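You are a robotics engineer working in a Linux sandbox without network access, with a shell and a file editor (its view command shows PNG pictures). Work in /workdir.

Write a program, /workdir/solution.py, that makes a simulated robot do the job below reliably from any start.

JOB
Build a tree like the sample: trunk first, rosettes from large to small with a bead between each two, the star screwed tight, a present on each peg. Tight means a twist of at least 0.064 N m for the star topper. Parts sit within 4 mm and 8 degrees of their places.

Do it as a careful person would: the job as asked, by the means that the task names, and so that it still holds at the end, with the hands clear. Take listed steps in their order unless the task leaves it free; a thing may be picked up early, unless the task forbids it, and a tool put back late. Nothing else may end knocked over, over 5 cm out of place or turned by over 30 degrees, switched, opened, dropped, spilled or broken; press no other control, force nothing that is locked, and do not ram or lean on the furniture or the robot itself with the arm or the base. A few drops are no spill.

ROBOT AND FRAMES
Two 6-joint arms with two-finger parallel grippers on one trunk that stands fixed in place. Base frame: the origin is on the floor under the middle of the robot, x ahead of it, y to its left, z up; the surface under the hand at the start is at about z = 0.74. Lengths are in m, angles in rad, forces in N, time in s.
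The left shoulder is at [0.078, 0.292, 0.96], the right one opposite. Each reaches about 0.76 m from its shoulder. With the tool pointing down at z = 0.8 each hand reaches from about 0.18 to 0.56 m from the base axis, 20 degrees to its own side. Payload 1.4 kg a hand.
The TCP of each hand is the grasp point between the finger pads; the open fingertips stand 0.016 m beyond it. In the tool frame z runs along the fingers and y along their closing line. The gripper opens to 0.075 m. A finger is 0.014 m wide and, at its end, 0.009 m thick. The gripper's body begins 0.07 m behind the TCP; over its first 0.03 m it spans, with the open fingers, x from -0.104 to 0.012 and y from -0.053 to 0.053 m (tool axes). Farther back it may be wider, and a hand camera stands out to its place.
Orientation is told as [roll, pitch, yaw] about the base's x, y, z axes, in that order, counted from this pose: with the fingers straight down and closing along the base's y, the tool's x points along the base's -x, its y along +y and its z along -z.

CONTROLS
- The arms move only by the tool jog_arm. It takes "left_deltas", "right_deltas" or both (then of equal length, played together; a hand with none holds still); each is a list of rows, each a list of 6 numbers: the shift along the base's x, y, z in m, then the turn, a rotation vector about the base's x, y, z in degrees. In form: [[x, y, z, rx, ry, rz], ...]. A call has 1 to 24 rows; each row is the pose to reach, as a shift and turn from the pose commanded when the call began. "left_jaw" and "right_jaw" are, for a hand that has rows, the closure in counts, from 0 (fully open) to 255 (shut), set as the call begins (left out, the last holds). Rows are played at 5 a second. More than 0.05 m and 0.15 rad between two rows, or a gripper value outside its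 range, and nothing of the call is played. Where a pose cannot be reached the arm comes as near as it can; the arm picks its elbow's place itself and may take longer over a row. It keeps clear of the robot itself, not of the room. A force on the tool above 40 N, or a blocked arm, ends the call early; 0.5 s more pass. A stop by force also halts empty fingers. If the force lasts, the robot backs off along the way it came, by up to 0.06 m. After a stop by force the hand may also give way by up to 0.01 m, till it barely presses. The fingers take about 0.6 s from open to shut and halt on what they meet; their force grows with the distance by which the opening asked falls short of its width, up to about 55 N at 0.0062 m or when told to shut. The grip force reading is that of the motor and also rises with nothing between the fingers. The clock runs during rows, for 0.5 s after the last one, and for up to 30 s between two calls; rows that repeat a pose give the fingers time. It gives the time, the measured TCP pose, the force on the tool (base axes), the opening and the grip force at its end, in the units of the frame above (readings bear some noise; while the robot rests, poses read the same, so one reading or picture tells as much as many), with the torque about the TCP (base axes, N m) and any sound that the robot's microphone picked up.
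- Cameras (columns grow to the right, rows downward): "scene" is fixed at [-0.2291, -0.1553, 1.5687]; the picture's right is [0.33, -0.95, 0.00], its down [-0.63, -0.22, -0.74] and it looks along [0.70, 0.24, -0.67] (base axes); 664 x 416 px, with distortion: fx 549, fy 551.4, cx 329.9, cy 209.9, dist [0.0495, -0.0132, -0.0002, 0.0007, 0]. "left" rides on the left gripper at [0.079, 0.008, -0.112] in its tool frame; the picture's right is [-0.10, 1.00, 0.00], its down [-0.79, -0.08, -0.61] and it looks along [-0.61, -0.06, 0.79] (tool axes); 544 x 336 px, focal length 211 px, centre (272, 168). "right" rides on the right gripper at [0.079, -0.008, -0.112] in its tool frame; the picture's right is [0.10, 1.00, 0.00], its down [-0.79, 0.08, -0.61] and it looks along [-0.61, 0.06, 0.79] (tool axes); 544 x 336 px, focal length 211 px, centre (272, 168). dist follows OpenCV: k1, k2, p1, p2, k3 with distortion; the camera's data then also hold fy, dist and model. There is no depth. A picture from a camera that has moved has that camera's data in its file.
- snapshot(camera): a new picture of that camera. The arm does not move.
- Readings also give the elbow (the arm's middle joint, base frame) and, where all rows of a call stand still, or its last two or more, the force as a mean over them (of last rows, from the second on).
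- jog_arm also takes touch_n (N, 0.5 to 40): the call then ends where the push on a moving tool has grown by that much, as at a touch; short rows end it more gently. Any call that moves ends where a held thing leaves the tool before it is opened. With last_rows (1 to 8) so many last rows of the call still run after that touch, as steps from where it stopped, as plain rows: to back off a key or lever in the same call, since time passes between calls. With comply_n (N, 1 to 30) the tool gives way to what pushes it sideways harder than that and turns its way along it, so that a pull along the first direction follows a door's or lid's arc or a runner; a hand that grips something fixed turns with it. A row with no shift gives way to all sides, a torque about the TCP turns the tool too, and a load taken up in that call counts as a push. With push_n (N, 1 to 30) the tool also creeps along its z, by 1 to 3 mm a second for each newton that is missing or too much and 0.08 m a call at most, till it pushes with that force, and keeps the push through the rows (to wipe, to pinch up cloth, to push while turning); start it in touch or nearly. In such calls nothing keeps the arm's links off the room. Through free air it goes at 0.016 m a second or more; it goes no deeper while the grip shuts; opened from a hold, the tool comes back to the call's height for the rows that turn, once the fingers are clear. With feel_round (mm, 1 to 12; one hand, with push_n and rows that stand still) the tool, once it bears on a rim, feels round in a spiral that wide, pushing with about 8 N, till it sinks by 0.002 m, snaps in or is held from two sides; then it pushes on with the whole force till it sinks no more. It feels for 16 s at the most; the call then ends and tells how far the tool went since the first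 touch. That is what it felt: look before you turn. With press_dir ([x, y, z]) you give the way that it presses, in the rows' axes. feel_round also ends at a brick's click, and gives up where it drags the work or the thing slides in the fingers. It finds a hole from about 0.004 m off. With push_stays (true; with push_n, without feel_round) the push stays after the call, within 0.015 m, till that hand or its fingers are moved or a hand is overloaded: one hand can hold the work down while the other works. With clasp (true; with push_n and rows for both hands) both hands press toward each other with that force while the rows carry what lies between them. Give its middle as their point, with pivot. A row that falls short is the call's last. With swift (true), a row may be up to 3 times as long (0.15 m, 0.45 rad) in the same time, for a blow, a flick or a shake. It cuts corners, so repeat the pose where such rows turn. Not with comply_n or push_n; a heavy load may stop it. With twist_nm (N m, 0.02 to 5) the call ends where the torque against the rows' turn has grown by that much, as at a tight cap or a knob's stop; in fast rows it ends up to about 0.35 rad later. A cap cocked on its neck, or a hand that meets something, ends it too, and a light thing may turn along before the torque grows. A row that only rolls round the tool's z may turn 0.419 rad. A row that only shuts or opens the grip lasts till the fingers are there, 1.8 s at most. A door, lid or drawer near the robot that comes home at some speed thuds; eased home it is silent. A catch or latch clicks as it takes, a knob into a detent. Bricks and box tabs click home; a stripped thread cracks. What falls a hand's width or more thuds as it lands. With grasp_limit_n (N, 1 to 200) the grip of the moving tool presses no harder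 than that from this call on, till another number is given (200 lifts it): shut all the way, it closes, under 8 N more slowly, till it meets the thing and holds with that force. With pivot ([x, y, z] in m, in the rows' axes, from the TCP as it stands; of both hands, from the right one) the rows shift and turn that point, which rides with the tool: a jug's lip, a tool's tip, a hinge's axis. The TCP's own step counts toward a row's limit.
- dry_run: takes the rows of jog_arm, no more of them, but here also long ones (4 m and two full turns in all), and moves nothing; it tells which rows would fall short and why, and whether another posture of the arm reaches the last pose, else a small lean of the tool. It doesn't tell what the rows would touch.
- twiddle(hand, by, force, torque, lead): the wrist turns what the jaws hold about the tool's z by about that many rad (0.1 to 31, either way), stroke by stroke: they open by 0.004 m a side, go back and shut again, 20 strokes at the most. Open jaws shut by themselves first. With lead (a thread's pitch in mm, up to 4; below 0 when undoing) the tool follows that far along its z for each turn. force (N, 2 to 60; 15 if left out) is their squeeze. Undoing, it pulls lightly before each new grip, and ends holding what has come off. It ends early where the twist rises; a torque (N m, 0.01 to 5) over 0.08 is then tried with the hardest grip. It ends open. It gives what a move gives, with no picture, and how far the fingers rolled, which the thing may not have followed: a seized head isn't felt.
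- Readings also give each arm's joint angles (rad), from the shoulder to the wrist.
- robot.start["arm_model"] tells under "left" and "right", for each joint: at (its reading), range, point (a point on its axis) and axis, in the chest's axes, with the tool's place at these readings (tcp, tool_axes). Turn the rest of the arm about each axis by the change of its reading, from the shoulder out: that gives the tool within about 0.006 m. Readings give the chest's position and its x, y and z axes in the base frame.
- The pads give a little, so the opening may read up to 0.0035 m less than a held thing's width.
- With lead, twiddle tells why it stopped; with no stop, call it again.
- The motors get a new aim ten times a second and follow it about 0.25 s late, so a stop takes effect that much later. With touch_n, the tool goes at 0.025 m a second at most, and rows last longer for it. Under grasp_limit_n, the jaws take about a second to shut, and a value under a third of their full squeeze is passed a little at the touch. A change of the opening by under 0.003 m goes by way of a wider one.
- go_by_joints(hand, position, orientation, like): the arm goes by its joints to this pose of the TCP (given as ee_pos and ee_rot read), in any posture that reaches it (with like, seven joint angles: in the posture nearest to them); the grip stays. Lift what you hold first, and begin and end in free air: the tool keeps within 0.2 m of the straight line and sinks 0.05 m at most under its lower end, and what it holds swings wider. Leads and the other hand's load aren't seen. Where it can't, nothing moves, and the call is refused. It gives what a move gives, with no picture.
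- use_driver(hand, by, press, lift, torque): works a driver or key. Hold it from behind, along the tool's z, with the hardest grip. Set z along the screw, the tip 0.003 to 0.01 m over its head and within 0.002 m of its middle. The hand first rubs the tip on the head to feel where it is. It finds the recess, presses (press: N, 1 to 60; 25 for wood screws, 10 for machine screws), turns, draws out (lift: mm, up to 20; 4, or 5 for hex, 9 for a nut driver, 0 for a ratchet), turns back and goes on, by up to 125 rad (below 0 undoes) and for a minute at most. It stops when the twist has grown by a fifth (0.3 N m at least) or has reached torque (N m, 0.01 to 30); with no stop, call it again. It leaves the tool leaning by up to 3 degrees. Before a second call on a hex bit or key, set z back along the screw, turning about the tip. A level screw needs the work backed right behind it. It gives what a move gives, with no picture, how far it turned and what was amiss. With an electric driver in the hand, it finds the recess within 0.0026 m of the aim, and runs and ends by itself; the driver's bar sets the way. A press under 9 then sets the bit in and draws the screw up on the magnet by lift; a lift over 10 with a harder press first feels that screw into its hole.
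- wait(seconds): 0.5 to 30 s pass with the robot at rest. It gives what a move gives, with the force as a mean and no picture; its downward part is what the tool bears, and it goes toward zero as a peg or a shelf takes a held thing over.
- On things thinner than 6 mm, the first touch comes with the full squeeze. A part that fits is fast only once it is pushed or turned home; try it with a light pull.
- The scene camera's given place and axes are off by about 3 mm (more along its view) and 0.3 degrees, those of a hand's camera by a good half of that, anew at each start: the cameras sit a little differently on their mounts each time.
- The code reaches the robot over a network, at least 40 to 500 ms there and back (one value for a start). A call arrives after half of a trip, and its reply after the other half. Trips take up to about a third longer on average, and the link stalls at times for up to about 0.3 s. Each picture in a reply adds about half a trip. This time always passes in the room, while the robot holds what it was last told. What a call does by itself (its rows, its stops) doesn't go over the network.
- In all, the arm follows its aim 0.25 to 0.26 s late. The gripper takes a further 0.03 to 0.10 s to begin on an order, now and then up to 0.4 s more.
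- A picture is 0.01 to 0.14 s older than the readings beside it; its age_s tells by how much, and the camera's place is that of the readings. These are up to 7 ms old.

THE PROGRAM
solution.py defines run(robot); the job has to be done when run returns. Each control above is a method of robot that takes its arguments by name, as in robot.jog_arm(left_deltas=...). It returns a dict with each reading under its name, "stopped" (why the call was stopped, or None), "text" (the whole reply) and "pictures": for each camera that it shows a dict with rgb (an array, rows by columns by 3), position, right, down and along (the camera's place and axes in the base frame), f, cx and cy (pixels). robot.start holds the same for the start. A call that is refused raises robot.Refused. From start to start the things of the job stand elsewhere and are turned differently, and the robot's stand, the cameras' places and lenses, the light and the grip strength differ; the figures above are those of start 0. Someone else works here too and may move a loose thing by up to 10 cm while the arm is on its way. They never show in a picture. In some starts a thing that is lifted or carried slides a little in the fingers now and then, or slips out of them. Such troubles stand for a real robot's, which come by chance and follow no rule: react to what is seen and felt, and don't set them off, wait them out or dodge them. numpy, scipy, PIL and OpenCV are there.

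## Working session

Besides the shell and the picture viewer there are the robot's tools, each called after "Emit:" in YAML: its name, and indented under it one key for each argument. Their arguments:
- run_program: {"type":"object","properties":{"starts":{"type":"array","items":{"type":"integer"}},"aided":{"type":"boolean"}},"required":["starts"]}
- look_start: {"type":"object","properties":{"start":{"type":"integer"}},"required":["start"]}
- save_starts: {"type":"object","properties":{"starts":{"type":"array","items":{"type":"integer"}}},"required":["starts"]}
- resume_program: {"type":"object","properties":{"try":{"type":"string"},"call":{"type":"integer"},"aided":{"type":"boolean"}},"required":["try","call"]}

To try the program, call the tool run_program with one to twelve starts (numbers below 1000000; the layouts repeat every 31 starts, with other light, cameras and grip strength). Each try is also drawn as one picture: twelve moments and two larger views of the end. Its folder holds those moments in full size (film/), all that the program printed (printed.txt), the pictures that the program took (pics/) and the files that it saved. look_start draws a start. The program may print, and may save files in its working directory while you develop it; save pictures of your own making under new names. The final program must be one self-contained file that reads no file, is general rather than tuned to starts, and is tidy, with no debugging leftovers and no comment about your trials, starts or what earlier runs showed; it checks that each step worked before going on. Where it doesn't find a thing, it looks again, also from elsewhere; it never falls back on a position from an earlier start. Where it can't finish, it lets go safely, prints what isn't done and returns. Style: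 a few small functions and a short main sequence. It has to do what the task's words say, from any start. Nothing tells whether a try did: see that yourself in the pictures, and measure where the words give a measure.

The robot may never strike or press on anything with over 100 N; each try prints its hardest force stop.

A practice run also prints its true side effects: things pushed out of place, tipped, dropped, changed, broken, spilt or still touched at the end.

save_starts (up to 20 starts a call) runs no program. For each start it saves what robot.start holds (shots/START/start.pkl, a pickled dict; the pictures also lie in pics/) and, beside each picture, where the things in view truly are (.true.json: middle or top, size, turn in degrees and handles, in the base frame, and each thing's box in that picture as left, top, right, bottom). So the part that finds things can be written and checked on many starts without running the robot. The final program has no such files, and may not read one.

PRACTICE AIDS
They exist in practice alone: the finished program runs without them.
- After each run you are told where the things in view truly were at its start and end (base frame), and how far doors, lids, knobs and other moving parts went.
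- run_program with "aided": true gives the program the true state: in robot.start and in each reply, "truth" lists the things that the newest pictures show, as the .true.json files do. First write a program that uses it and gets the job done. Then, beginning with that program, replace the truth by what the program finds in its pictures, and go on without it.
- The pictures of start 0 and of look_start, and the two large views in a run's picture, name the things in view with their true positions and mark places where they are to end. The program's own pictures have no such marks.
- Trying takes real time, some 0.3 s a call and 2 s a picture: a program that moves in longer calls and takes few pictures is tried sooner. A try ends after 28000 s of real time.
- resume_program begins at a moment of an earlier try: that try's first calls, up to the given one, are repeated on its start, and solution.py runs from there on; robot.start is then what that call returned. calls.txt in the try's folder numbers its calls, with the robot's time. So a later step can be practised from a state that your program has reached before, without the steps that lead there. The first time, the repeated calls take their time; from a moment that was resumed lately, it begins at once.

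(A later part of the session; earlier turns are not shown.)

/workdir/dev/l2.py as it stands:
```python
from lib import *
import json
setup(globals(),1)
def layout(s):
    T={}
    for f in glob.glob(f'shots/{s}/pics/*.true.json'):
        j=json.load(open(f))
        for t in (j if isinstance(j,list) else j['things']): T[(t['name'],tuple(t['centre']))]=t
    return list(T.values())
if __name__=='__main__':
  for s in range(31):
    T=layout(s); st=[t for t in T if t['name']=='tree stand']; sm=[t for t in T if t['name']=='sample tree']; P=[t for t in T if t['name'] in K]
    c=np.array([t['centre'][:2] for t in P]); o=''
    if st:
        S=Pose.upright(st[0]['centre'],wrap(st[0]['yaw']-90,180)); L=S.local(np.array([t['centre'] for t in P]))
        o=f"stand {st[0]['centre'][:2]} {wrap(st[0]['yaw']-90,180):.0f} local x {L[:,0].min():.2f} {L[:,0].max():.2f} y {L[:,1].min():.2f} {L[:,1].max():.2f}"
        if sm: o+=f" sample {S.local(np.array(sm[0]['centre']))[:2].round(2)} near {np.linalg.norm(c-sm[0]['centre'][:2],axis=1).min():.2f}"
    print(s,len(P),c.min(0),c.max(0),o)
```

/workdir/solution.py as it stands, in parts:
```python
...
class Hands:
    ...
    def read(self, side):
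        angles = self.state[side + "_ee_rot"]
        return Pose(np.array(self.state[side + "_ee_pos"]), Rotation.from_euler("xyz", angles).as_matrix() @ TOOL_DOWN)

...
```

```bash
cd /workdir; sed -n 331,640p src/p5_job.py; cat dev/debug.py; cat dev/x4.py
```

```text
            return None
        near, far = (unit(cross(top.pose.p - picture.pose.p, UP)) for top, picture in zip(tops, (own, other)))
        rise, apart = unit(cross(far, pin.p - other.pose.p)), foot.pose.p - tops[1].pose.p
        return np.linalg.solve([near, far, rise], [near @ (part.p - tops[0].pose.p), far @ apart, rise @ apart])

    def foot(self):
        return self.hands.pose(self.hold.side).world(self.hold.grip.p)

    def line_up(self, pin, shape, yaw):
        """Brings the held part just over a pin; returns the pin's top as the carrying arm reckons it."""
        hold, top = self.hold, None
        for tries in range(1, 5):
            offset = self.offset_from(pin, shape)
            top = None if offset is None else self.foot() - offset
            if offset is not None and np.linalg.norm(offset[:2]) < 0.003:
                break
            over = pin.p + UP * (HOVER + 0.004 * tries) if top is None else top + UP * HOVER
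            self.hands.move(hold.side, hold.tool_for(over, yaw), step=0.005)
            self.hands.trust_reading(hold.side, 0.6)
        if top is None:
            raise Trouble(f"the cameras do not show the {hold.thing.kind} over its pin")
        goal = hold.tool_for(top + UP * 0.004, yaw)
        self.hands.move(hold.side, goal, step=0.004)
        self.hands.settle(hold.side, goal, (0.0007, 0.003), hold.grip.p)
        return top

    def sink(self, top, yaw, depth):
        """Lowers the part onto a pin, lifting it and trying a little aside where it catches; True once it is that deep."""
        hold, way = self.hold, []
        for ahead, aside in TAPS:
            spot, level = top + ahead * heading(yaw) + aside * heading(yaw + 90), self.foot()[2]
            way = [at_height(spot, level + 0.004)] * 2 if way else []
            while True:
                way.append(at_height(spot, level - 0.008))
                self.hands.move(hold.side, *(hold.tool_for(point, yaw) for point in way), step=0.003)
                if self.foot()[2] < top[2] - depth:
                    return True
                if self.foot()[2] > level - 0.002:
                    break
                way, level = [], self.foot()[2]
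        return False

    def enter(self, pin, shape, yaw, depth):
        """Lines the held part up and sinks it onto a pin, looking anew where it won't go; returns the pin's top."""
        for _ in range(3):
            top = self.line_up(pin, shape, yaw)
            if self.sink(top, yaw, depth):
                return top
            self.hands.move(self.hold.side, self.hold.tool_for(top + UP * HOVER, yaw), step=0.004)
            self.hands.trust_reading(self.hold.side, 0.6)
        raise Trouble(f"the {self.hold.thing.kind} does not go onto its pin")

    def onto_rod(self, depth):
        """Carries the held part to the rod and sinks it that deep; returns the rod's tip and the hand's heading."""
        hold, tip = self.hold, self.bench.stand.p
        yaw, hold.place = radial(hold.side, tip), self.bench.whole_tree()[len(self.bench.tree)]
        hold.lean = np.clip(self.tilt_at_rod(hold.side, hold.thing.kind) - hold.tilt, 0, MOST_LEAN + 2)
        over = hold.tool_for(tip + UP * HOVER, yaw)
        self.make_room(hold.side, over)
        self.go(hold.side, over.shifted(UP * 0.012))
        self.hands.move(hold.side, over, step=0.006)
        self.watch(OTHER[hold.side], tip + UP * 0.01, [4])
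        return self.enter(self.bench.stand, bare_rod(self.bench.stack_top), yaw, depth), yaw

    def thread(self):
        """Slips the held part onto the rod and guides it down onto the stack."""
        hold, seat = self.hold, self.bench.stack_top
        tip, yaw = self.onto_rod(min(0.02, ROD_TOP - seat - 0.008))
        tilts = (hold.tilt + hold.lean, max(hold.tilt + hold.lean, 59 if ROD_TOP - seat > 0.085 else 0))
        space = self.space(hold.side, hold.width + 0.014, alone=True)
        space.load, start = None, self.foot()[2]
        way = [hold.tool_for(at_height(tip, z), yaw, np.interp(start - z, (0, 0.05), tilts))
               for z in np.arange(seat + 0.003 + tip[2] - ROD_TOP, start, 0.008)[::-1]]
        way = way[:7] + list(itertools.takewhile(lambda pose: space.gap(pose) > 0.001, way[7:]))
        self.make_room(hold.side, *way, margin=0.005)
        self.hands.play(hold.side, way)
        self.let_go()
        self.check_seat(hold.side, at_height(tip, seat + tip[2] - ROD_TOP))

    def shows_seated(self, side, foot):
        """True if this hand's camera finds the unsure part standing there."""
        self.hands.rest(side)
        shape = SHAPES["star's foot" if self.unsure.kind == "star" else self.unsure.kind]
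        fit = locate(self.hands.snap(side), shape, Pose.upright(foot), 0.012)
        return fit.support > 0.3 and np.linalg.norm(fit.pose.p - foot) < 0.008

    def check_seat(self, side, foot):
        if not self.shows_seated(side, foot):
            raise Trouble(f"the {self.unsure.kind} does not show in its place")
        self.unsure = None

    def settle_doubt(self):
        """Looks with each hand whether the unsure part is in its place, and strikes it off if not."""
        part = self.unsure
        for side in sorted(SIDES, key=lambda side: np.linalg.norm(part.middle - arm_base(side))):
            self.park(OTHER[side])
            self.watch(side, part.middle, [4] if part.middle[2] > 0.9 else [15, 22, 30])
            if self.shows_seated(side, part.pose.p):
                break
        else:
            self.bench.placed.remove(part)
        self.unsure = None

    def peg_heading(self, side, peg):
        """The heading from which the hand has most room at a peg."""
        hold, space = self.hold, self.space(side, self.hold.width + 0.014, alone=True)
        space.load, seat, outward = None, at_height(peg.p, DECK), radial(side, peg.p)
        return max(outward + np.arange(-90, 91, 5), key=lambda yaw: -abs(yaw - outward) * 5e-5 + min(
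            0.012, *(space.gap(hold.tool_for(seat + shift, yaw)) for shift in (0, UP * 0.025, UP * 0.012 - heading(yaw) * 0.04))))

    def fit_on_peg(self):
        """Sets the held present onto the peg on its arm's side."""
        hold, peg = self.hold, self.bench.peg(self.hold.side)
        yaw = self.peg_heading(hold.side, peg)
        hold.place = Thing("present", Pose.upright(at_height(peg.p, DECK)), RADII["present"])
        over = hold.tool_for(peg.p + UP * HOVER + 0.004 * unit(at_height(peg.p - self.bench.stand.p, 0)), yaw)
        self.make_room(hold.side, over)
        self.go(hold.side, over.shifted(UP * 0.02))
        self.hands.move(hold.side, over, step=0.006)
        self.watch(OTHER[hold.side], peg.p + UP * 0.005, [15, 22, 30])
        top = self.enter(peg, SHAPES["peg"], yaw, 0.006)
        seat = at_height(self.foot(), top[2] - PEG_HEIGHT)
        self.hands.move(hold.side, hold.tool_for(seat - UP * 0.004, yaw), step=0.003)
        self.let_go()
        self.check_seat(hold.side, seat)

    # The star

    def swing(self, side, axis, degrees, drift=np.zeros(3), **options):
        """Turns the hand about an upright axis, which shifts by `drift` in a quarter turn."""
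        start, angles = self.hands.aim(side), np.linspace(0, degrees, int(abs(degrees) / 6) + 2)[1:]
        way = (start.turned(UP * np.radians(angle), axis).shifted(drift * abs(angle) / 90) for angle in angles)
        return self.hands.play(side, itertools.takewhile(lambda pose: self.arms[side].room(pose) > 0.012, way), **options)

    def start_star(self):
        """Sets the held star onto the thread and gives it its first turn."""
        hold = self.hold
        self.onto_rod(0.003)
        axis, yaw = self.foot(), self.hands.aim(hold.side).yaw
        self.hands.move(hold.side, hold.tool_for(axis - UP * 0.003, yaw))
        self.park(OTHER[hold.side])
        self.swing(hold.side, axis, -45)
        plate = bearing(self.hands.pose(hold.side).carrying(hold.grip).R[:, 0])
        hold.place.pose = Pose.upright(at_height(self.bench.stand.p, ROD_TOP - 0.007), plate)
        self.let_go(up=0.03, back=0.005)

    def at_star(self, side, foot, yaw, clear=0.0):
        """The pose that grips the star on the rod from this heading, or stands that far clear of it."""
        centre, widest = foot + UP * 0.049, radial(side, foot) + 55
        tilt = next((tilt for tilt in (70, 80) if self.arms[side].room(Pose.aimed(centre, widest, tilt)) > 0.02), 88)
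        return Pose.aimed(centre + clear * (UP - heading(yaw)), yaw, tilt)

    def find_star(self, side):
        """The foot of the star on the rod as this arm reckons it, seen from both ends of a stroke."""
        star, pictures = self.bench.tree[-1], []
        for off in (-45, 45):
            self.go(side, self.at_star(side, star.pose.p, radial(side, star.pose.p) + off, 0.035), FULL_OPENING)
            pictures.append(self.hands.snap(side))
        fits = [locate(picture, SHAPES["star"], star.pose, 0.015, 0.008) for picture in pictures]
        if min(fit.support for fit in fits) < 0.3:
            raise Trouble("the star does not show on the rod")
        return triangulate(pictures, [fit.pose.p for fit in fits], star.pose.p[2])

    def stroke(self, side, foot, drift):
        """Takes the star anew and gives it a quarter turn.

        Returns whether the twist stopped it, and how far the rod held the hand off its way."""
        star, middle = self.bench.tree[-1], radial(side, foot)
        yaw = middle + 10 + wrap(bearing(star.pose.R[:, 0]) - middle - 10, 90)
        goal = self.at_star(side, foot, yaw)
        clear = [self.at_star(side, foot, angle, 0.03) for angle in np.linspace(self.hands.aim(side).yaw, yaw, 4)]
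        self.hands.move(side, *clear, clear[-1], goal.shifted(UP * 0.008), goal, angle=0.145)
        self.hands.settle(side, goal, (0.0015, 0.002), np.zeros(3))
        width = self.hands.set_fingers(side, 0, GRIP_FORCE)
        stop = self.swing(side, foot, middle - 45 - yaw, drift, twist_nm=TWIST) if width > 0.005 else None
        end = self.hands.pose(side)
        strain = at_height(end.p - self.hands.aim(side).p, 0)
        self.hands.set_fingers(side, FULL_OPENING)
        self.hands.move(side, self.at_star(side, foot, end.yaw, 0.03), step=0.015)
        if width <= 0.005:
            raise Trouble("the fingers did not meet the star")
        star.pose = Pose.upright(star.pose.p, end.yaw + (90 if width > 0.03 else 0))
        return stop is not None and "torque" in stop, strain

    def screw_star(self):
        """Turns the star down till strokes in a row end on the twist; it takes more of them to believe an early end.

        The stand is loose and walks under a sideways push, so each stroke gives way to the strain of the last."""
        if len(self.bench.tree) < len(TREE):
            self.fetch("star")
            self.start_star()
        self.unsure = self.bench.tree[-1]
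        side = min(SIDES, key=lambda side: np.linalg.norm(self.bench.stand.p - arm_base(side)))
        self.park(OTHER[side])
        drift, strain, stops = np.zeros(3), np.zeros(3), 0
        for count in range(40):
            if count % 9 == 0 or np.linalg.norm(strain) > 0.0035:
                foot = self.find_star(side)
            stopped, strain = self.stroke(side, foot, drift)
            drift, stops = drift + 0.7 * strain, stops + 1 if stopped else 0
            if stops >= (2 if count > 20 else 3):
                self.unsure = None
                return
        raise Trouble("the star turns without getting tight")

    # The steps of the job

    def parts(self, kind, radius=None):
        return [thing for thing in self.bench.loose if thing.matches(kind, radius)]

    def fetch(self, kind, radius=None):
        if not self.hold:
            self.pick(self.parts(kind, radius), to_rod=True)

    def gets_hidden(self, thing):
        """True for a part that can be had now, but not once the tree has grown."""
        if self.in_reach(thing, self.bench.tree_before(thing)):
            return False
        now, later = (self.best_grasp([thing], things=things).gap for things in (None, self.bench.tree_before(thing)))
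        return now > max(later + 0.001, LEAST_GAP) and later < 0.004

    def bring_forward(self):
        for _ in range(3):
            hidden = list(filter(self.gets_hidden, self.bench.loose))
            if not hidden:
                return
            self.pick(hidden)
            self.set_down(*self.free_spot(SIDES))

    def stack(self, level):
        """Puts the part of this level onto the rod, unless it is there."""
        if len(self.bench.tree) > level:
            return
        if self.hold and not self.hold.place:
            self.put_back()
        if not self.hold:
            self.bring_forward()
        self.fetch(*TREE[level])
        self.thread()

    def pick_present(self, sides):
        """Takes a present with the hand on its peg's side if that is easy, else with any hand."""
        presents = sorted(self.parts("present"), key=lambda thing: -thing.pose.p[1])
        pairs = zip(presents, sides) if len(presents) == len(sides) else itertools.product(presents, sides)
        grasp = max((self.best_grasp([thing], [side]) for thing, side in pairs), key=lambda g: g.merit, default=None)
        self.pick(*(([grasp.thing], [grasp.side]) if grasp and grasp.merit > 0.001 else (presents, SIDES)))

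    def give_present(self, count):
        """Brings the presents on the pegs up to this count, passing one across the table if need be."""
        sides = self.bench.free_pegs()
        if len(SIDES) - len(sides) >= count:
            return
        if not self.hold:
            self.pick_present(sides)
        if self.hold.side not in sides or self.hold.roll:
            present = self.hold.thing
            self.set_down(*self.free_spot(sides))
            self.pick([present], sides)
        self.fit_on_peg()

    def recover(self, count):
        """Gets back to a known state after the `count`-th trouble of a step."""
        if self.hold and self.hands.opening(self.hold.side) < self.hold.width - 0.005:
            self.part_from()
        if self.hold and count % 2:
            return
        if self.hold:
            self.put_back()
        self.survey(0.02 * (count % 3))
        if self.unsure:
            self.settle_doubt()

    def attempt(self, step):
        for count in range(7):
            try:
                if count:
                    self.recover(count)
                step()
                return True
            except Trouble as trouble:
                print(f"Trouble: {trouble}.")
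        return False

    def withdraw(self):
        if self.hold:
            self.put_back()
        for side in SIDES:
            self.park(side)


def run(robot):
    job = Job(robot)
    steps = [("finding the work", job.survey),
             *((f"the {kind} ({radius * 2000:.0f} mm)", functools.partial(job.stack, level))
               for level, (kind, radius) in enumerate(TREE[:-1])),
             ("screwing the star tight", job.screw_star), ("finding the pegs", job.survey),
             ("the first present", functools.partial(job.give_present, 1)),
             ("the second present", functools.partial(job.give_present, 2))]
    while steps and job.attempt(steps[0][1]):
        del steps[0]
    job.attempt(job.withdraw)
    print("Not done: " + ", ".join(name for name, _ in steps) if steps else "The tree is built.")


# ---------------- development only ----------------
import pickle, time, traceback
np.set_printoptions(precision=1, suppress=True, linewidth=200)
_LOG = open("log.txt", "w"); _PICS = []; _FITS = []; _J = []
def _log(*a):
    t = _J[0].hands.state["time"] if _J else 0
    print("%6.1f" % t, *a, file=_LOG); _LOG.flush()
def print_both(*a):
    _log("PRINT", *a); __import__("builtins").print(*a)
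_print = print
def print(*a, **k):
    if k: return _print(*a, **k)
    _log("PRINT", *a); _print(*a)
def _wrap(owner, name, after=None, before=None):
    f = getattr(owner, name) if not isinstance(owner, dict) else owner[name]
    def g(*a, **k):
        if before: before(*a, **k)
        r = f(*a, **k)
        if after: after(r, *a, **k)
        return r
    if isinstance(owner, dict): owner[name] = g
    else: setattr(owner, name, g)
def _mm(v): return (np.asarray(v) * 1e3).round(1).tolist()
_wrap(Job, "__init__", lambda r, s, *a: _J.append(s))
class _Spy:
    def __init__(s, robot): s.r = robot; s.start = robot.start; s.n = 0; s.Refused = robot.Refused; s.truth = None
    def __getattr__(s, name):
        def call(**k):
            r = getattr(s.r, name)(**k); s.n += 1
            if name == "snapshot": s.last = r; s.truth = r.get("truth")
            if r.get("stopped") or r.get("heard") or any("reach" in x for x in r): _log("CALL", s.n, name, "stopped:", r.get("stopped"), "heard:", r.get("heard"), [x for x in r if "reach" in x])
            return r
        return call
def _snapped(p, s, name):
    p.n = len(_PICS)
    _PICS.append(dict(name=name, data=s.robot.last["pictures"][name], pose=(p.pose.p, p.pose.R), truth=s.robot.truth, call=s.robot.n,
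                      state={a: b for a, b in s.state.items() if a not in ("pictures", "truth", "text")}))
_wrap(Hands, "snap", _snapped)
def _located(fit, picture, shape, pose, *a, **k):
    if hasattr(picture, "n"):
        _FITS.append(dict(n=picture.n, shape=(shape.colours, shape.pieces, shape.shown), start=(pose.p, pose.R), fit=(fit.pose.p, fit.pose.R), support=fit.support))
        _log("   locate #%d" % picture.n, picture.name, shape.colours[-1], "sup %.2f" % fit.support, _mm(fit.pose.p - pose.p))
_wrap(globals(), "locate", _located)
def _lag(s, side): return _mm(s.read(side).p - s.told[side].p)
_wrap(Hands, "play", lambda r, s, side, poses, **k: _log("      play", s.robot.n, side[0], "at", _mm(s.pose(side).world(PAD_CORNER)), "yt %.0f %.0f" % (s.pose(side).yaw, s.pose(side).tilt), "lag", _lag(s, side), "w %.1f" % (s.opening(side) * 1e3), "F", s.state[side + "_wrist_force"], "Tz", s.state[side + "_wrist_torque"][2], r or ""))
_wrap(Job, "take", lambda r, s, g, seen: _log("took; width %.1f" % (s.hold.width * 1e3), "foot-corner", _mm(g.pose().R @ (s.hold.grip.p - PAD_CORNER))),
      lambda s, g, seen: _log("TAKE", g.thing.kind, "r%.0f" % (g.thing.radius * 1e3), g.side, "yaw%+.0f tilt %d roll %d gap %.0f room %.0f" % (wrap(g.yaw - radial(g.side, seen.p)), g.tilt, g.roll, g.gap * 1e3, s.arms[g.side].room(g.pose(seen.p)) * 1e3), _mm(seen.p), "call", s.hands.robot.n))
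_wrap(Job, "offset_from", lambda r, s, *a, **k: _log("offset NONE") if r is None else _log("offset", _mm(r), "top-pin", _mm(s.foot() - r - a[0].p)))
_wrap(Job, "find_star", lambda r, s, side: _log("FOUND STAR", side, _mm(r - s.bench.stand.p)))
_wrap(Job, "find_grip", lambda r, s: _log("grip", s.hold.thing.kind, r is not None, "%.2f" % _FITS[-1]["support"], _mm(_FITS[-1]["fit"][0] - _FITS[-1]["start"][0])))
_Z = []
def _sunk(r, s, top, *a, **k):
    _log("sink", s.hold.thing.kind, r, "lean %.0f" % s.hold.lean, "z:", " ".join("%.0f" % ((z - top[2]) * 1e3) for z in _Z))
_wrap(Job, "sink", _sunk, lambda *a, **k: _Z.clear())
_wrap(Hands, "move", lambda *a, **k: _Z.append(_J[0].foot()[2]) if _J[0].hold else None)
_wrap(Job, "set_down", lambda r, s, *a: _log("SET DOWN at", _mm(s.bench.loose[-1].pose.p)))
_wrap(Job, "shows_seated", lambda r, s, *a: _log("seat", s.unsure.kind, r, "sup %.2f" % _FITS[-1]["support"], _mm(_FITS[-1]["fit"][0] - _FITS[-1]["start"][0])))
_wrap(Job, "survey", lambda r, s, *a, **k: _log("SURVEY", len(_PICS), s.bench.all_found(), _mm(s.bench.stand.p), "yaw %.1f" % bearing(s.bench.stand.R[:, 0]), [(t.kind[:2], round(t.radius * 1e3), *np.round(t.pose.p[:2] * 1e3).astype(int).tolist()) for t in s.bench.loose]))
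_wrap(Job, "stroke", lambda r, s, *a: _log("stroke", r[0], "plate %.0f" % bearing(s.bench.tree[-1].pose.R[:, 0]), "w %.0f" % (_W[0] * 1e3), "Tz", _W[1], "strain", _mm(r[1][:2]), "drift", _mm(a[2][:2]), [(t["name"][:4], t["centre"], t["yaw"], t["tilt"]) for t in s.hands.state.get("truth", []) if t["name"] in ("star topper", "tree stand")]))
_W = [0, 0]
def _swung(r, s, side, *a, **k): _W[:] = s.hands.opening(side), s.hands.state[side + "_wrist_torque"][2]
_wrap(Job, "swing", _swung)
_run = run
def run(robot):
    try:
        _run(_Spy(robot))
    except Exception:
        _log(traceback.format_exc()); _print(traceback.format_exc()[-600:])
    finally:
        cal = {n: c.values for n, c in _J[0].hands.calibrations.items()}
        for d in _PICS: d["data"] = dict(d["data"], rgb=cv2.imencode(".png", d["data"]["rgb"])[1].tobytes())
        pickle.dump((_PICS, _FITS, cal), open("debug.pkl", "wb"))

def run(robot):
    job=Job(robot); H=job.hands; B=job.bench; job.survey()
    def tr(tag,side):
        H.snap(side); _log('TRUTH',tag,'#%d'%(len(_PICS)-1),[(t['centre'],t['tilt']) for t in robot.truth if t['name']=='round present'])
    take=Job.take
    def took(s,g,seen):
        tr('before',g.side)
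        try: take(s,g,seen)
        finally: H.rest(g.side); tr('lifted',g.side)
    Job.take=took
    down=Job.set_down
    def downed(s,*a):
        side=s.hold.side; down(s,*a); tr('down',side)
    Job.set_down=downed
    def first():
        if job.hold: job.put_back()
        job.bring_forward()
    job.attempt(first)
```

```bash
cd /workdir; cat dev/mk.sh; dev/mk.sh dev/x4.py; python -c "import ast;ast.parse(open('solution.py').read())"; sleep 500; cat /tmp/sim_all.txt | tail -40
```

```text
#!/bin/bash
# dev/mk.sh [extra files]: builds solution.py with the debug wrapper; "dev/mk.sh final" builds the clean one
cd /workdir
if [ "$1" = final ]; then cat src/p*.py > solution.py; else cat src/p*.py "$@" dev/debug.py > solution.py; fi
python -m py_compile solution.py && wc -l solution.py
1675 solution.py
0 703s cpu 30 [] [] {}
1 748s cpu 73 [] ['MOVE@0 present [ 0.65 -0.12]->[ 0.66 -0.18]', 'MOVE@0 present [ 0.67 -0.06]->[0.58 0.08]'] {}
2 938s cpu 56 ['Trouble: the part is not to be seen.', 'Not done: the second present'] [] {}
3 688s cpu 30 [] [] {}
4 677s cpu 43 [] [] {}
5 794s cpu 66 [] ['MOVE@0 present [0.72 0.06]->[ 0.58 -0.18]', 'pres:r+9/63 g-0 r25', 'MOVE@0 present [ 0.73 -0.  ]->[0.58 0.18]'] {}
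6 712s cpu 46 [] ['MOVE@0 present [ 0.67 -0.08]->[ 0.54 -0.4 ]'] {}
7 751s cpu 31 [] ['MOVE@13 present [0.57 0.12]->[ 0.42 -0.3 ]'] {}
8 695s cpu 42 [] [] {}
10 687s cpu 30 [] [] {}
11 694s cpu 40 [] [] {}
12 707s cpu 29 [] [] {}
13 717s cpu 52 [] ['MOVE@0 present [ 0.65 -0.14]->[ 0.64 -0.2 ]'] {}
14 702s cpu 36 [] [] {}
9 729s cpu 215 [] ['MOVE@13 present [0.66 0.07]->[ 0.48 -0.24]'] {}
16 720s cpu 31 [] [] {}
15 688s cpu 45 [] [] {}
17 684s cpu 50 [] [] {}
```

```bash
cd /workdir; cat dev/sim.py; cat dev/p2.py | head -50
```

```text
"offline kinematic run of the job on saved layouts (no pictures): checks planning and clearances"
import sys; sys.path.insert(0,'/workdir/dev')
from lib import *
from l2 import layout
import time
G=load(); globals().update(G); M=sys.modules['sol']
class Fake:
    Refused=RuntimeError
    def __init__(s,start): s.start={k:v for k,v in start.items() if k!='pictures'}; s.st=dict(s.start); s.t=0; s.job=None; s.worst={}; s.info={}; s.calls=0
    def jog_arm(s,**k):
        side='left' if 'left_deltas' in k else 'right'; rows=k[side+'_deltas']; J=s.job; told=J.hands.told[side]
        s.t+=len(rows)*.2+.8; s.calls+=1; s.st=dict(s.st,stopped=None)
        if side+'_jaw' in k:
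            w=.075*(1-k[side+'_jaw']/255); s.st[side+'_gripper_width']=max(w,s.width) if w==0 else w
        f=sys._getframe(2); names=[]
        while f: names.append(f.f_code.co_name); f=f.f_back
        name=[n for n in names if n not in('move','play','settle','rest','set_fingers','swing')][0]
        for r in rows:
            P=Pose(told.p+r[:3],turn(np.radians(r[3:]))@told.R)
            near=[t for t in J.bench.things() if not(np.linalg.norm(t.middle-P.p)<.045 and name in('take','let_go','set_down')) and not(t.kind=='star' and name in('stroke','start_star','screw_star'))]
            sp=J.space(side,things=near)
            if name not in('go','park'): sp.load=None
            if name in('thread','sink','let_go','check_seat','stroke','start_star','line_up','enter','screw_star'): sp.columns=sp.columns[sp.columns[:,2]!=.004]
            g=sp.gap(P)
            if g<s.worst.get(name,(1,))[0]: s.worst[name]=(g,len(J.bench.tree)); s.info[name]=(side,P.p.round(3).tolist(),round(P.yaw),round(P.tilt),names[3:6],'alone %.3f'%J.space(side,alone=True).gap(P))
        s.st[side+'_ee_pos']=P.p.tolist(); s.st[side+'_ee_rot']=Rotation.from_matrix(P.R@TOOL_DOWN.T).as_euler('xyz').tolist()
        if 'twist_nm' in k:
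            s.strokes=getattr(s,'strokes',0)+1
            if s.strokes>4: s.st['stopped']='the torque grew'
        return s.st
def simulate(n,verbose=False):
    T=layout(n); R=Fake(pickle.load(open(f'/workdir/shots/{n}/start.pkl','rb'))); notes=[]
    class J(Job):
        def __init__(s,r): super().__init__(r); R.job=s; s.hands.snap=lambda name:None; s.bench.update=lambda p:None; s.bench.calibrate=s.cal
        def cal(s,*a):
            st=[t for t in T if t['name']=='tree stand'][0]; B=s.bench; B.stand=Pose.upright(at_height(st['centre'],ROD_TOP),st['yaw'])
            sm=[t for t in T if t['name']=='sample tree']; B.sample=np.array(sm[0]['centre']) if sm else B.stand.p+[.33,0,0]
            B.loose=[Thing(K[t['name']],Pose.upright(at_height(t['centre'],TABLE),t['yaw']),t['size'][0]/2) for t in T if t['name'] in K]
            B.wall=B.stand.p[1]+WALL_FROM_STAND; B.table=np.array([B.stand.p[:2],*(t.pose.p[:2] for t in B.loose)]); return True
        def close_look(s,g,*a):
            for P in s.look_poses(g): s.go(g.side,P,g.opening)
            return g.thing.pose
        def take(s,g,seen):
            R.width=g.width
            if g.gap<.004 or verbose or posture(g.side,g.hover())[2]<.01: notes.append('%s:%s%+.0f/%d g%.0f r%.0f'%(g.thing.kind[:4],g.side[0],wrap(g.yaw-radial(g.side,seen.p)),g.tilt,g.gap*1e3,posture(g.side,g.hover())[2]*1e3))
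            return super().take(g,seen)
        def offset_from(s,pin,*a): return s.foot()-pin.p
        def find_grip(s): return True
        def shows_seated(s,*a): return True
        def set_down(s,*a):
            t=s.hold.thing; p=t.pose.p; super().set_down(*a); notes.append('MOVE@%d %s %s->%s'%(len(s.bench.tree),t.kind,p[:2].round(2),t.pose.p[:2].round(2)))
    M.locate=lambda p,sh,pose,*a,**k:Fit(pose,1.); M.triangulate=lambda ps,pts,l:pts[0]
    M.Job=J; out=[]; M.print=lambda *a:out.append(' '.join(map(str,a))[:70]); t0=time.time()
    try: M.run(R)
    except Exception:
        import traceback; out.append(traceback.format_exc()[-700:])
    print(n,'%.0fs cpu %.0f'%(R.t,time.time()-t0),[o for o in dict.fromkeys(out) if 'built' not in o],notes,{k:'%.0f@%d'%(v[0]*1e3,v[1])+str(R.info[k]) for k,v in R.worst.items() if v[0]<-.001},flush=True)
if __name__=='__main__':
    ns=[int(a) for a in sys.argv[1:]] or range(31)
    from multiprocessing import Pool
    with Pool(2) as p: p.map(simulate,ns,1)
import sys; sys.path.insert(0,'/workdir/dev')
from sim import *
def mk(n):
    T=layout(n); R=Fake(pickle.load(open(f'/workdir/shots/{n}/start.pkl','rb'))); J=Job(R); B=J.bench; R.job=J
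    st=[t for t in T if t['name']=='tree stand'][0]; B.stand=Pose.upright(at_height(st['centre'],ROD_TOP),st['yaw'])
    sm=[t for t in T if t['name']=='sample tree']; B.sample=np.array(sm[0]['centre']) if sm else B.stand.p+[.33,0,0]
    B.loose=[Thing(K[t['name']],Pose.upright(at_height(t['centre'],TABLE),t['yaw']),t['size'][0]/2) for t in T if t['name'] in K]
    B.wall=B.stand.p[1]+WALL_FROM_STAND; B.table=np.array([B.stand.p[:2],*(t.pose.p[:2] for t in B.loose)]); return J
def f(g): return '-' if g is None else '%s%+.0f/%d/%d g%.0f r%.0f'%(g.side[0],wrap(g.yaw-radial(g.side,g.thing.pose.p)),g.tilt,g.roll,g.gap*1e3,posture(g.side,g.pose())[2]*1e3)
if __name__=='__main__':
  for n in map(int,sys.argv[1:]):
    J=mk(n); B=J.bench
    for t in B.loose:
        tr=t.kind!='present'
        a=J.best_grasp([t],to_rod=tr); b=J.best_grasp([t],things=[],to_rod=tr); c=J.best_grasp([t],things=B.tree_before(t),to_rod=tr); d=J.best_grasp([t])
        if min(x.gap if x else -1 for x in(a,b,c))<.004: print(n,t.kind,t.radius,t.pose.p[:2],'now',f(a),'| bare',f(b),'| tree',f(c),'| any',f(d))
```

Emit:
run_program:
  starts: [5,36,98,129]
  aided: true

```text
start 5: the program ran to its end; ended at 784 s after 315 calls; force stops 0; side effects: none; picture: runs/027_start5/film.png
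truly, at the start (base frame, m): tree stand middle [0.612, 0.012, 0.868], turned -86.0 degrees; tree trunk middle [0.499, -0.105, 0.754], turned -95.0 degrees; paper rosette middle [0.706, 0.245, 0.749], turned -105.0 degrees; spacer bead middle [0.482, 0.154, 0.748], turned 16.0 degrees; paper rosette middle [0.723, -0.218, 0.749], turned -67.0 degrees; spacer bead middle [0.486, 0.084, 0.748], turned -90.0 degrees; paper rosette middle [0.521, 0.372, 0.749], turned -147.0 degrees; spacer bead middle [0.505, -0.04, 0.748], turned -180.0 degrees; paper rosette middle [0.561, -0.317, 0.749], turned -113.0 degrees; spacer bead middle [0.466, 0.036, 0.748], turned -102.0 degrees; paper rosette middle [0.5, 0.245, 0.749], turned -89.0 degrees; spacer bead middle [0.432, -0.052, 0.748], turned -86.0 degrees; paper rosette middle [0.474, -0.186, 0.749], turned -112.0 degrees; round present middle [0.722, 0.055, 0.755], turned -88.0 degrees; round present middle [0.729, -0.005, 0.755], turned -100.0 degrees; star topper middle [0.447, -0.359, 0.774], turned 51.0 degrees
truly, at the end (base frame, m): tree stand middle [0.612, 0.012, 0.868], turned -86.0 degrees; tree trunk middle [0.499, -0.105, 0.754], turned -95.0 degrees; paper rosette middle [0.706, 0.245, 0.749], turned -105.0 degrees; spacer bead middle [0.482, 0.154, 0.748], turned 16.0 degrees; paper rosette middle [0.723, -0.218, 0.749], turned -67.0 degrees; spacer bead middle [0.486, 0.084, 0.748], turned -90.0 degrees; paper rosette middle [0.521, 0.372, 0.749], turned -147.0 degrees; paper rosette middle [0.561, -0.317, 0.749], turned -113.0 degrees; spacer bead middle [0.466, 0.036, 0.748], turned -102.0 degrees; paper rosette middle [0.5, 0.245, 0.749], turned -89.0 degrees; spacer bead middle [0.432, -0.052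, 0.748], turned -86.0 degrees; paper rosette middle [0.474, -0.186, 0.749], turned -112.0 degrees; round present middle [0.585, -0.178, 0.755], turned -97.0 degrees; round present middle [0.729, -0.005, 0.755], turned -100.0 degrees; star topper middle [0.447, -0.359, 0.774], turned 51.0 degrees; sample tree middle [0.962, -0.039, 0.897], turned -118.0 degrees
Trouble: the part does not stay put.
Trouble: the part does not stay put.
Trouble: the part does not stay put.
Trouble: the part does not stay put.
Trouble: the part does not stay put.
Trouble: the part does not stay put.
Trouble: the part does not stay put.

start 36: the program ran to its end; ended at 524 s after 228 calls; force stops 0; side effects: rt stand is still touched; picture: runs/027_start36/film.png
truly, at the start (base frame, m): tree stand middle [0.612, 0.012, 0.868], turned -86.0 degrees; tree trunk middle [0.499, -0.105, 0.754], turned -95.0 degrees; paper rosette middle [0.706, 0.245, 0.749], turned -105.0 degrees; spacer bead middle [0.482, 0.154, 0.748], turned 16.0 degrees; paper rosette middle [0.723, -0.218, 0.749], turned -67.0 degrees; spacer bead middle [0.486, 0.084, 0.748], turned -90.0 degrees; paper rosette middle [0.521, 0.372, 0.749], turned -147.0 degrees; spacer bead middle [0.505, -0.04, 0.748], turned -180.0 degrees; paper rosette middle [0.561, -0.317, 0.749], turned -113.0 degrees; spacer bead middle [0.466, 0.036, 0.748], turned -102.0 degrees; paper rosette middle [0.5, 0.245, 0.749], turned -89.0 degrees; spacer bead middle [0.432, -0.052, 0.748], turned -86.0 degrees; paper rosette middle [0.474, -0.186, 0.749], turned -112.0 degrees; round present middle [0.722, 0.055, 0.755], turned -88.0 degrees; round present middle [0.729, -0.005, 0.755], turned -100.0 degrees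; star topper middle [0.447, -0.359, 0.774], turned 51.0 degrees
truly, at the end (base frame, m): tree stand middle [0.583, -0.011, 0.868], turned -85.0 degrees; tree trunk middle [0.499, -0.105, 0.754], turned -95.0 degrees; paper rosette middle [0.706, 0.245, 0.749], turned -105.0 degrees; spacer bead middle [0.482, 0.154, 0.748], turned 16.0 degrees; paper rosette middle [0.723, -0.218, 0.749], turned -67.0 degrees; paper rosette middle [0.521, 0.372, 0.749], turned -147.0 degrees; spacer bead middle [0.505, -0.04, 0.748], turned -180.0 degrees; paper rosette middle [0.561, -0.317, 0.749], turned -113.0 degrees; paper rosette middle [0.5, 0.245, 0.749], turned -89.0 degrees; spacer bead middle [0.432, -0.052, 0.748], turned -86.0 degrees; paper rosette middle [0.474, -0.186, 0.749], turned -112.0 degrees; round present middle [0.587, -0.179, 0.755], turned -100.0 degrees; round present middle [0.733, -0.03, 0.755], turned -92.0 degrees; star topper middle [0.447, -0.359, 0.774], turned 51.0 degrees; sample tree middle [0.962, -0.039, 0.897], turned -118.0 degrees
Trouble: the part does not stay put.
Trouble: the present is not where it was.
Trouble: the present is not where it was.
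Trouble: the part does not stay put.
Trouble: the fingers closed to 0 mm on the present.
Trouble: the left arm has no free way.
Trouble: the left arm has no free way.

start 98: the program ran to its end; ended at 164 s after 73 calls; force stops 0; side effects: none; picture: runs/027_start98/film.png
truly, at the start (base frame, m): tree stand middle [0.612, 0.012, 0.868], turned -86.0 degrees; tree trunk middle [0.499, -0.105, 0.754], turned -95.0 degrees; paper rosette middle [0.706, 0.245, 0.749], turned -105.0 degrees; spacer bead middle [0.482, 0.154, 0.748], turned 16.0 degrees; paper rosette middle [0.723, -0.218, 0.749], turned -67.0 degrees; spacer bead middle [0.486, 0.084, 0.748], turned -90.0 degrees; paper rosette middle [0.521, 0.372, 0.749], turned -147.0 degrees; spacer bead middle [0.505, -0.04, 0.748], turned -180.0 degrees; paper rosette middle [0.561, -0.317, 0.749], turned -113.0 degrees; spacer bead middle [0.466, 0.036, 0.748], turned -102.0 degrees; paper rosette middle [0.5, 0.245, 0.749], turned -89.0 degrees; spacer bead middle [0.432, -0.052, 0.748], turned -86.0 degrees; paper rosette middle [0.474, -0.186, 0.749], turned -112.0 degrees; round present middle [0.722, 0.055, 0.755], turned -88.0 degrees; round present middle [0.729, -0.005, 0.755], turned -100.0 degrees; star topper middle [0.447, -0.359, 0.774], turned 51.0 degrees
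truly, at the end (base frame, m): tree stand middle [0.612, 0.012, 0.868], turned -86.0 degrees; tree trunk middle [0.499, -0.105, 0.754], turned -95.0 degrees; paper rosette middle [0.706, 0.245, 0.749], turned -105.0 degrees; spacer bead middle [0.482, 0.154, 0.748], turned 16.0 degrees; paper rosette middle [0.723, -0.218, 0.749], turned -67.0 degrees; spacer bead middle [0.486, 0.084, 0.748], turned -90.0 degrees; paper rosette middle [0.521, 0.372, 0.749], turned -147.0 degrees; spacer bead middle [0.505, -0.04, 0.748], turned -180.0 degrees; paper rosette middle [0.561, -0.317, 0.749], turned -113.0 degrees; paper rosette middle [0.5, 0.245, 0.749], turned -89.0 degrees; spacer bead middle [0.432, -0.052, 0.748], turned -86.0 degrees; paper rosette middle [0.474, -0.186, 0.749], turned -112.0 degrees; round present middle [0.587, -0.179, 0.755], turned -101.0 degrees; round present middle [0.583, 0.189, 0.755], turned -87.0 degrees; star topper middle [0.447, -0.359, 0.774], turned 51.0 degrees

start 129: the program ran to its end; ended at 743 s after 337 calls; force stops 0; side effects: rt stand is still touched; picture: runs/027_start129/film.png
truly, at the start (base frame, m): tree stand middle [0.612, 0.012, 0.868], turned -86.0 degrees; tree trunk middle [0.499, -0.105, 0.754], turned -95.0 degrees; paper rosette middle [0.706, 0.245, 0.749], turned -105.0 degrees; spacer bead middle [0.482, 0.154, 0.748], turned 16.0 degrees; paper rosette middle [0.723, -0.218, 0.749], turned -67.0 degrees; spacer bead middle [0.486, 0.084, 0.748], turned -90.0 degrees; paper rosette middle [0.521, 0.372, 0.749], turned -147.0 degrees; spacer bead middle [0.505, -0.04, 0.748], turned -180.0 degrees; paper rosette middle [0.561, -0.317, 0.749], turned -113.0 degrees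; spacer bead middle [0.466, 0.036, 0.748], turned -102.0 degrees; paper rosette middle [0.5, 0.245, 0.749], turned -89.0 degrees; spacer bead middle [0.432, -0.052, 0.748], turned -86.0 degrees; paper rosette middle [0.474, -0.186, 0.749], turned -112.0 degrees; round present middle [0.722, 0.055, 0.755], turned -88.0 degrees; round present middle [0.729, -0.005, 0.755], turned -100.0 degrees; star topper middle [0.447, -0.359, 0.774], turned 51.0 degrees
truly, at the end (base frame, m): tree stand middle [0.576, -0.02, 0.868], turned -83.0 degrees; tree trunk middle [0.499, -0.105, 0.754], turned -95.0 degrees; paper rosette middle [0.706, 0.245, 0.749], turned -105.0 degrees; spacer bead middle [0.482, 0.154, 0.748], turned 16.0 degrees; paper rosette middle [0.723, -0.218, 0.749], turned -67.0 degrees; paper rosette middle [0.521, 0.372, 0.749], turned -147.0 degrees; spacer bead middle [0.505, -0.04, 0.748], turned -180.0 degrees; paper rosette middle [0.561, -0.317, 0.749], turned -113.0 degrees; paper rosette middle [0.5, 0.245, 0.749], turned -89.0 degrees; spacer bead middle [0.432, -0.052, 0.748], turned -86.0 degrees; paper rosette middle [0.474, -0.186, 0.749], turned -112.0 degrees; round present middle [0.588, -0.181, 0.755], turned -98.0 degrees; round present middle [0.769, 0.01, 0.754], turned -13.0 degrees; star topper middle [0.447, -0.359, 0.774], turned 51.0 degrees; sample tree middle [0.962, -0.039, 0.897], turned -118.0 degrees
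Trouble: the part does not stay put.
Trouble: the part does not stay put.
Trouble: the part does not stay put.
Trouble: the part does not stay put.
Trouble: the part does not stay put.
Trouble: the part does not stay put.
Trouble: the fingers closed to 0 mm on the present.
```

```bash
cd /workdir; for s in 5 36 98 129; do echo == $s; grep -E "TAKE|took|TRUTH|PRINT|CALL|SET" runs/027_start$s/log.txt | cut -c1-220; done; grep -n "play" runs/027_start36/log.txt | sed -n '40,75p' | cut -c1-170
```

```text
== 5
  63.1 TRUTH before #9 [([0.722, 0.055, 0.755], 0), ([0.729, -0.005, 0.755], 0)]
  63.1 TAKE present r14 left yaw-15 tilt 53 roll 0 gap 14 room 10 [720.2, 49.5, 741.4] call 26
  77.1 took; width 27.0 foot-corner [-0.5, 0.3, -9.1]
  78.5 TRUTH lifted #10 [([0.707, 0.058, 0.781], 1), ([0.729, -0.005, 0.755], 0)]
  96.8 SET DOWN at [580.0, -180.0, 740.0]
  96.8 TRUTH down #12 [([0.585, -0.178, 0.755], 0), ([0.729, -0.005, 0.755], 0)]
 169.2 PRINT Trouble: the part does not stay put.
 269.2 PRINT Trouble: the part does not stay put.
 368.4 PRINT Trouble: the part does not stay put.
 472.6 PRINT Trouble: the part does not stay put.
 575.6 PRINT Trouble: the part does not stay put.
 679.2 PRINT Trouble: the part does not stay put.
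 783.1 PRINT Trouble: the part does not stay put.
== 36
  57.5 TRUTH before #9 [([0.722, 0.055, 0.755], 0), ([0.729, -0.005, 0.755], 0)]
  57.5 TAKE present r14 left yaw-12 tilt 53 roll 0 gap 11 room 11 [719.8, 50.1, 741.6] call 26
  73.0 took; width 26.8 foot-corner [-2.4, 1.5, -14.2]
  74.2 TRUTH lifted #10 [([0.706, 0.058, 0.78], 1), ([0.729, -0.005, 0.755], 0)]
  92.0 SET DOWN at [580.0, -180.0, 740.0]
  92.0 TRUTH down #12 [([0.587, -0.179, 0.755], 0), ([0.729, -0.005, 0.755], 0)]
 164.2 PRINT Trouble: the part does not stay put.
 260.4 PRINT Trouble: the present is not where it was.
 318.7 PRINT Trouble: the present is not where it was.
 412.3 PRINT Trouble: the part does not stay put.
 489.5 TRUTH before #65 [([0.587, -0.179, 0.755], 0), ([0.729, -0.005, 0.755], 0)]
 489.5 TAKE present r14 left yaw-20 tilt 62 roll 28 gap 0 room 14 [724.2, -6.8, 743.6] call 209
 521.6 TRUTH lifted #66 [([0.587, -0.179, 0.755], 0), ([0.733, -0.03, 0.755], 0)]
 521.6 PRINT Trouble: the fingers closed to 0 mm on the present.
 523.0 PRINT Trouble: the left arm has no free way.
 524.3 PRINT Trouble: the left arm has no free way.
== 98
  57.8 TRUTH before #9 [([0.722, 0.055, 0.755], 0), ([0.729, -0.005, 0.755], 0)]
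  57.8 TAKE present r14 left yaw-15 tilt 53 roll 0 gap 14 room 12 [720.9, 48.1, 742.4] call 26
  69.5 took; width 26.6 foot-corner [-0.9, 0.6, -9.3]
  70.7 TRUTH lifted #10 [([0.708, 0.058, 0.779], 1), ([0.729, -0.005, 0.755], 0)]
  86.7 SET DOWN at [580.0, -180.0, 740.0]
  86.7 TRUTH down #12 [([0.587, -0.179, 0.755], 0), ([0.729, -0.005, 0.755], 0)]
 113.9 TRUTH before #15 [([0.587, -0.179, 0.755], 0), ([0.729, -0.005, 0.755], 0)]
 113.9 TAKE present r14 right yaw+9 tilt 61 roll -22 gap 1 room 2 [725.9, -1.1, 738.6] call 49
 145.2 took; width 28.4 foot-corner [-1.7, -0.7, -15.3]
 146.4 TRUTH lifted #16 [([0.587, -0.179, 0.755], 0), ([0.714, -0.022, 0.761], 1)]
 164.2 SET DOWN at [580.0, 180.0, 740.0]
 164.2 TRUTH down #18 [([0.587, -0.179, 0.755], 0), ([0.583, 0.189, 0.755], 0)]
== 129
  66.0 TRUTH before #11 [([0.722, 0.055, 0.755], 0), ([0.729, -0.005, 0.755], 0)]
  66.0 TAKE present r14 left yaw-18 tilt 53 roll 0 gap 14 room 11 [722.2, 52.1, 742.6] call 32
  77.4 took; width 26.7 foot-corner [-1.5, 1.2, -11.7]
  78.6 TRUTH lifted #12 [([0.71, 0.06, 0.777], 2), ([0.729, -0.005, 0.755], 0)]
  96.5 SET DOWN at [580.0, -180.0, 740.0]
  96.5 TRUTH down #14 [([0.588, -0.181, 0.755], 0), ([0.729, -0.005, 0.755], 0)]
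 167.4 PRINT Trouble: the part does not stay put.
 261.2 PRINT Trouble: the part does not stay put.
 354.7 PRINT Trouble: the part does not stay put.
 445.6 PRINT Trouble: the part does not stay put.
 537.0 PRINT Trouble: the part does not stay put.
 627.8 PRINT Trouble: the part does not stay put.
 708.8 TRUTH before #99 [([0.588, -0.181, 0.755], 0), ([0.729, -0.005, 0.755], 0)]
 708.8 TAKE present r14 left yaw-21 tilt 62 roll 35 gap -0 room 12 [732.0, -17.8, 739.5] call 320
 743.3 TRUTH lifted #100 [([0.588, -0.181, 0.755], 0), ([0.769, 0.01, 0.754], 90)]
 743.3 PRINT Trouble: the fingers closed to 0 mm on the present.
320: 147.6       play 58 r at [358.6, -383.5, 1094.5] yt -15 43 lag [1.0, -1.4, -0.9] w 45.9 F [0.0, 1.1, -2.2] Tz -0.03 
321: 148.8       play 59 r at [358.6, -383.3, 1094.5] yt -15 43 lag [1.1, -1.2, -0.9] w 45.9 F [-0.7, 0.5, -0.7] Tz 0.0 
322: 158.4       play 61 l at [730.4, 5.4, 806.9] yt -63 58 lag [-1.5, -0.1, 0.9] w 45.7 F [4.8, -1.7, -0.5] Tz 0.02 
323: 160.9       play 62 l at [730.1, 5.2, 806.3] yt -63 58 lag [-1.8, -0.3, 0.3] w 45.7 F [0.9, -0.8, -0.1] Tz 0.0 
325: 163.0       play 64 l at [725.7, 12.7, 783.2] yt -62 58 lag [0.4, -0.3, -2.8] w 45.7 F [1.9, -1.2, -0.7] Tz 0.0 
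326: 164.2       play 65 l at [725.7, 12.7, 783.0] yt -62 58 lag [0.4, -0.3, -3.0] w 45.7 F [1.7, -0.8, -0.6] Tz 0.02 
333: 169.8       play 67 l at [269.0, 129.4, 1022.9] yt -5 8 lag [0.9, -0.9, -0.6] w 75.0 F [-1.7, 1.4, -2.3] Tz -0.05 
334: 171.0       play 68 l at [268.8, 129.4, 1023.2] yt -5 8 lag [0.7, -0.9, -0.4] w 75.0 F [-0.3, -0.3, -0.5] Tz 0.0 
335: 173.4       play 70 r at [267.5, -128.8, 1025.9] yt 5 8 lag [-0.6, 1.3, 2.3] w 75.1 F [-1.1, -1.9, -1.8] Tz -0.01 
336: 175.9       play 71 r at [267.7, -128.9, 1026.0] yt 5 8 lag [-0.4, 1.2, 2.4] w 75.1 F [-0.5, -0.7, -0.5] Tz 0.02 
337: 177.7       play 73 l at [343.2, 148.0, 1046.2] yt -15 33 lag [-1.8, -0.7, 1.9] w 75.0 F [1.2, -1.6, 1.7] Tz 0.01 
338: 179.0       play 74 l at [343.2, 147.9, 1046.1] yt -15 33 lag [-1.8, -0.8, 1.8] w 75.0 F [1.0, -1.3, 1.0] Tz 0.0 
339: 180.8       play 76 r at [344.1, -146.1, 1044.8] yt 15 33 lag [-0.8, 2.6, 0.6] w 75.1 F [2.7, 1.5, 1.0] Tz 0.01 
340: 182.0       play 77 r at [344.5, -146.9, 1044.6] yt 15 33 lag [-0.4, 1.8, 0.4] w 75.1 F [0.6, 0.6, 0.1] Tz -0.02 
341: 184.4       play 79 l at [321.3, 341.5, 1034.4] yt 8 22 lag [-1.0, 1.3, 0.8] w 75.0 F [-0.1, 0.0, -0.4] Tz 0.06 
342: 185.7       play 80 l at [321.3, 341.8, 1034.7] yt 8 22 lag [-1.0, 1.6, 1.1] w 75.0 F [1.0, -0.8, -1.0] Tz 0.01 
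343: 187.7       play 82 r at [323.5, -341.4, 1031.9] yt -8 22 lag [1.3, -1.0, -1.7] w 75.1 F [-0.1, 0.7, -1.3] Tz -0.03 
344: 188.9       play 83 r at [323.5, -341.6, 1031.9] yt -8 22 lag [1.3, -1.2, -1.7] w 75.1 F [-0.2, 0.3, -0.3] Tz 0.03 
522: 214.4       play 86 r at [724.8, -12.4, 807.6] yt 44 59 lag [-1.7, -1.4, 1.7] w 45.9 F [-2.5, -1.4, -0.1] Tz 0.0 
523: 216.8       play 87 r at [724.9, -12.3, 807.8] yt 44 59 lag [-1.6, -1.3, 1.9] w 45.9 F [-0.6, -0.4, 0.5] Tz 0.01 
525: 219.0       play 89 r at [717.4, -16.2, 781.7] yt 44 59 lag [-0.7, 0.3, -4.3] w 45.9 F [1.5, 1.4, -0.2] Tz 0.02 
526: 220.3       play 90 r at [717.3, -16.2, 781.5] yt 44 59 lag [-0.8, 0.3, -4.5] w 45.9 F [1.3, 0.5, -0.3] Tz 0.0 
532: 227.7       play 92 r at [358.7, -384.2, 1098.8] yt -15 43 lag [1.1, -2.1, 3.3] w 45.9 F [0.6, 0.4, -1.6] Tz -0.03 
533: 229.0       play 93 r at [358.7, -384.2, 1098.7] yt -15 43 lag [1.1, -2.1, 3.2] w 45.9 F [-0.6, 0.1, -0.3] Tz -0.02 
534: 235.1       play 94 l at [733.5, 6.2, 812.5] yt -59 59 lag [0.5, -0.3, 6.4] w 46.7 F [2.5, 0.5, -1.0] Tz -0.04 
535: 237.5       play 95 l at [733.6, 6.3, 812.2] yt -59 59 lag [0.6, -0.2, 6.1] w 46.7 F [-0.3, 0.4, 1.0] Tz -0.07 
537: 239.3       play 97 l at [725.9, 14.6, 778.7] yt -59 59 lag [0.4, 0.8, -7.3] w 46.7 F [-3.5, 0.9, 0.6] Tz -0.02 
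538: 240.5       play 98 l at [725.9, 14.2, 779.1] yt -59 59 lag [0.3, 0.4, -6.9] w 46.7 F [1.7, -0.3, -0.5] Tz -0.01 
544: 248.2       play 100 l at [360.0, 383.7, 1093.9] yt 15 43 lag [2.5, 1.7, -1.5] w 46.7 F [0.6, 0.2, -1.0] Tz 0.03 
545: 249.4       play 101 l at [359.9, 383.6, 1094.0] yt 15 43 lag [2.4, 1.6, -1.4] w 46.7 F [-0.1, 0.5, -0.4] Tz 0.01 
546: 254.7       play 102 r at [727.5, -14.6, 810.1] yt 44 59 lag [0.3, 1.1, 4.0] w 45.9 F [-5.2, -2.5, 1.6] Tz -0.04 
547: 257.2       play 103 r at [727.2, -14.3, 810.8] yt 44 59 lag [0.0, 1.4, 4.7] w 45.9 F [-0.7, -0.6, 1.1] Tz 0.02 
549: 259.2       play 105 r at [717.5, -20.0, 778.7] yt 44 59 lag [-1.1, 1.1, -7.2] w 45.9 F [1.4, 2.4, -1.3] Tz 0.0 
550: 260.4       play 106 r at [717.6, -20.3, 778.4] yt 44 59 lag [-1.0, 0.8, -7.5] w 45.9 F [0.1, 0.3, -0.7] Tz 0.0 
561: 263.2       play 108 l at [267.7, 109.0, 1027.6] yt -5 9 lag [-0.6, -1.1, 4.2] w 74.6 F [-1.5, 1.8, -1.0] Tz -0.02 
562: 264.4       play 109 l at [267.7, 109.1, 1027.7] yt -5 9 lag [-0.6, -1.0, 4.3] w 74.6 F [0.0, 0.0, -1.0] Tz -0.03 
```

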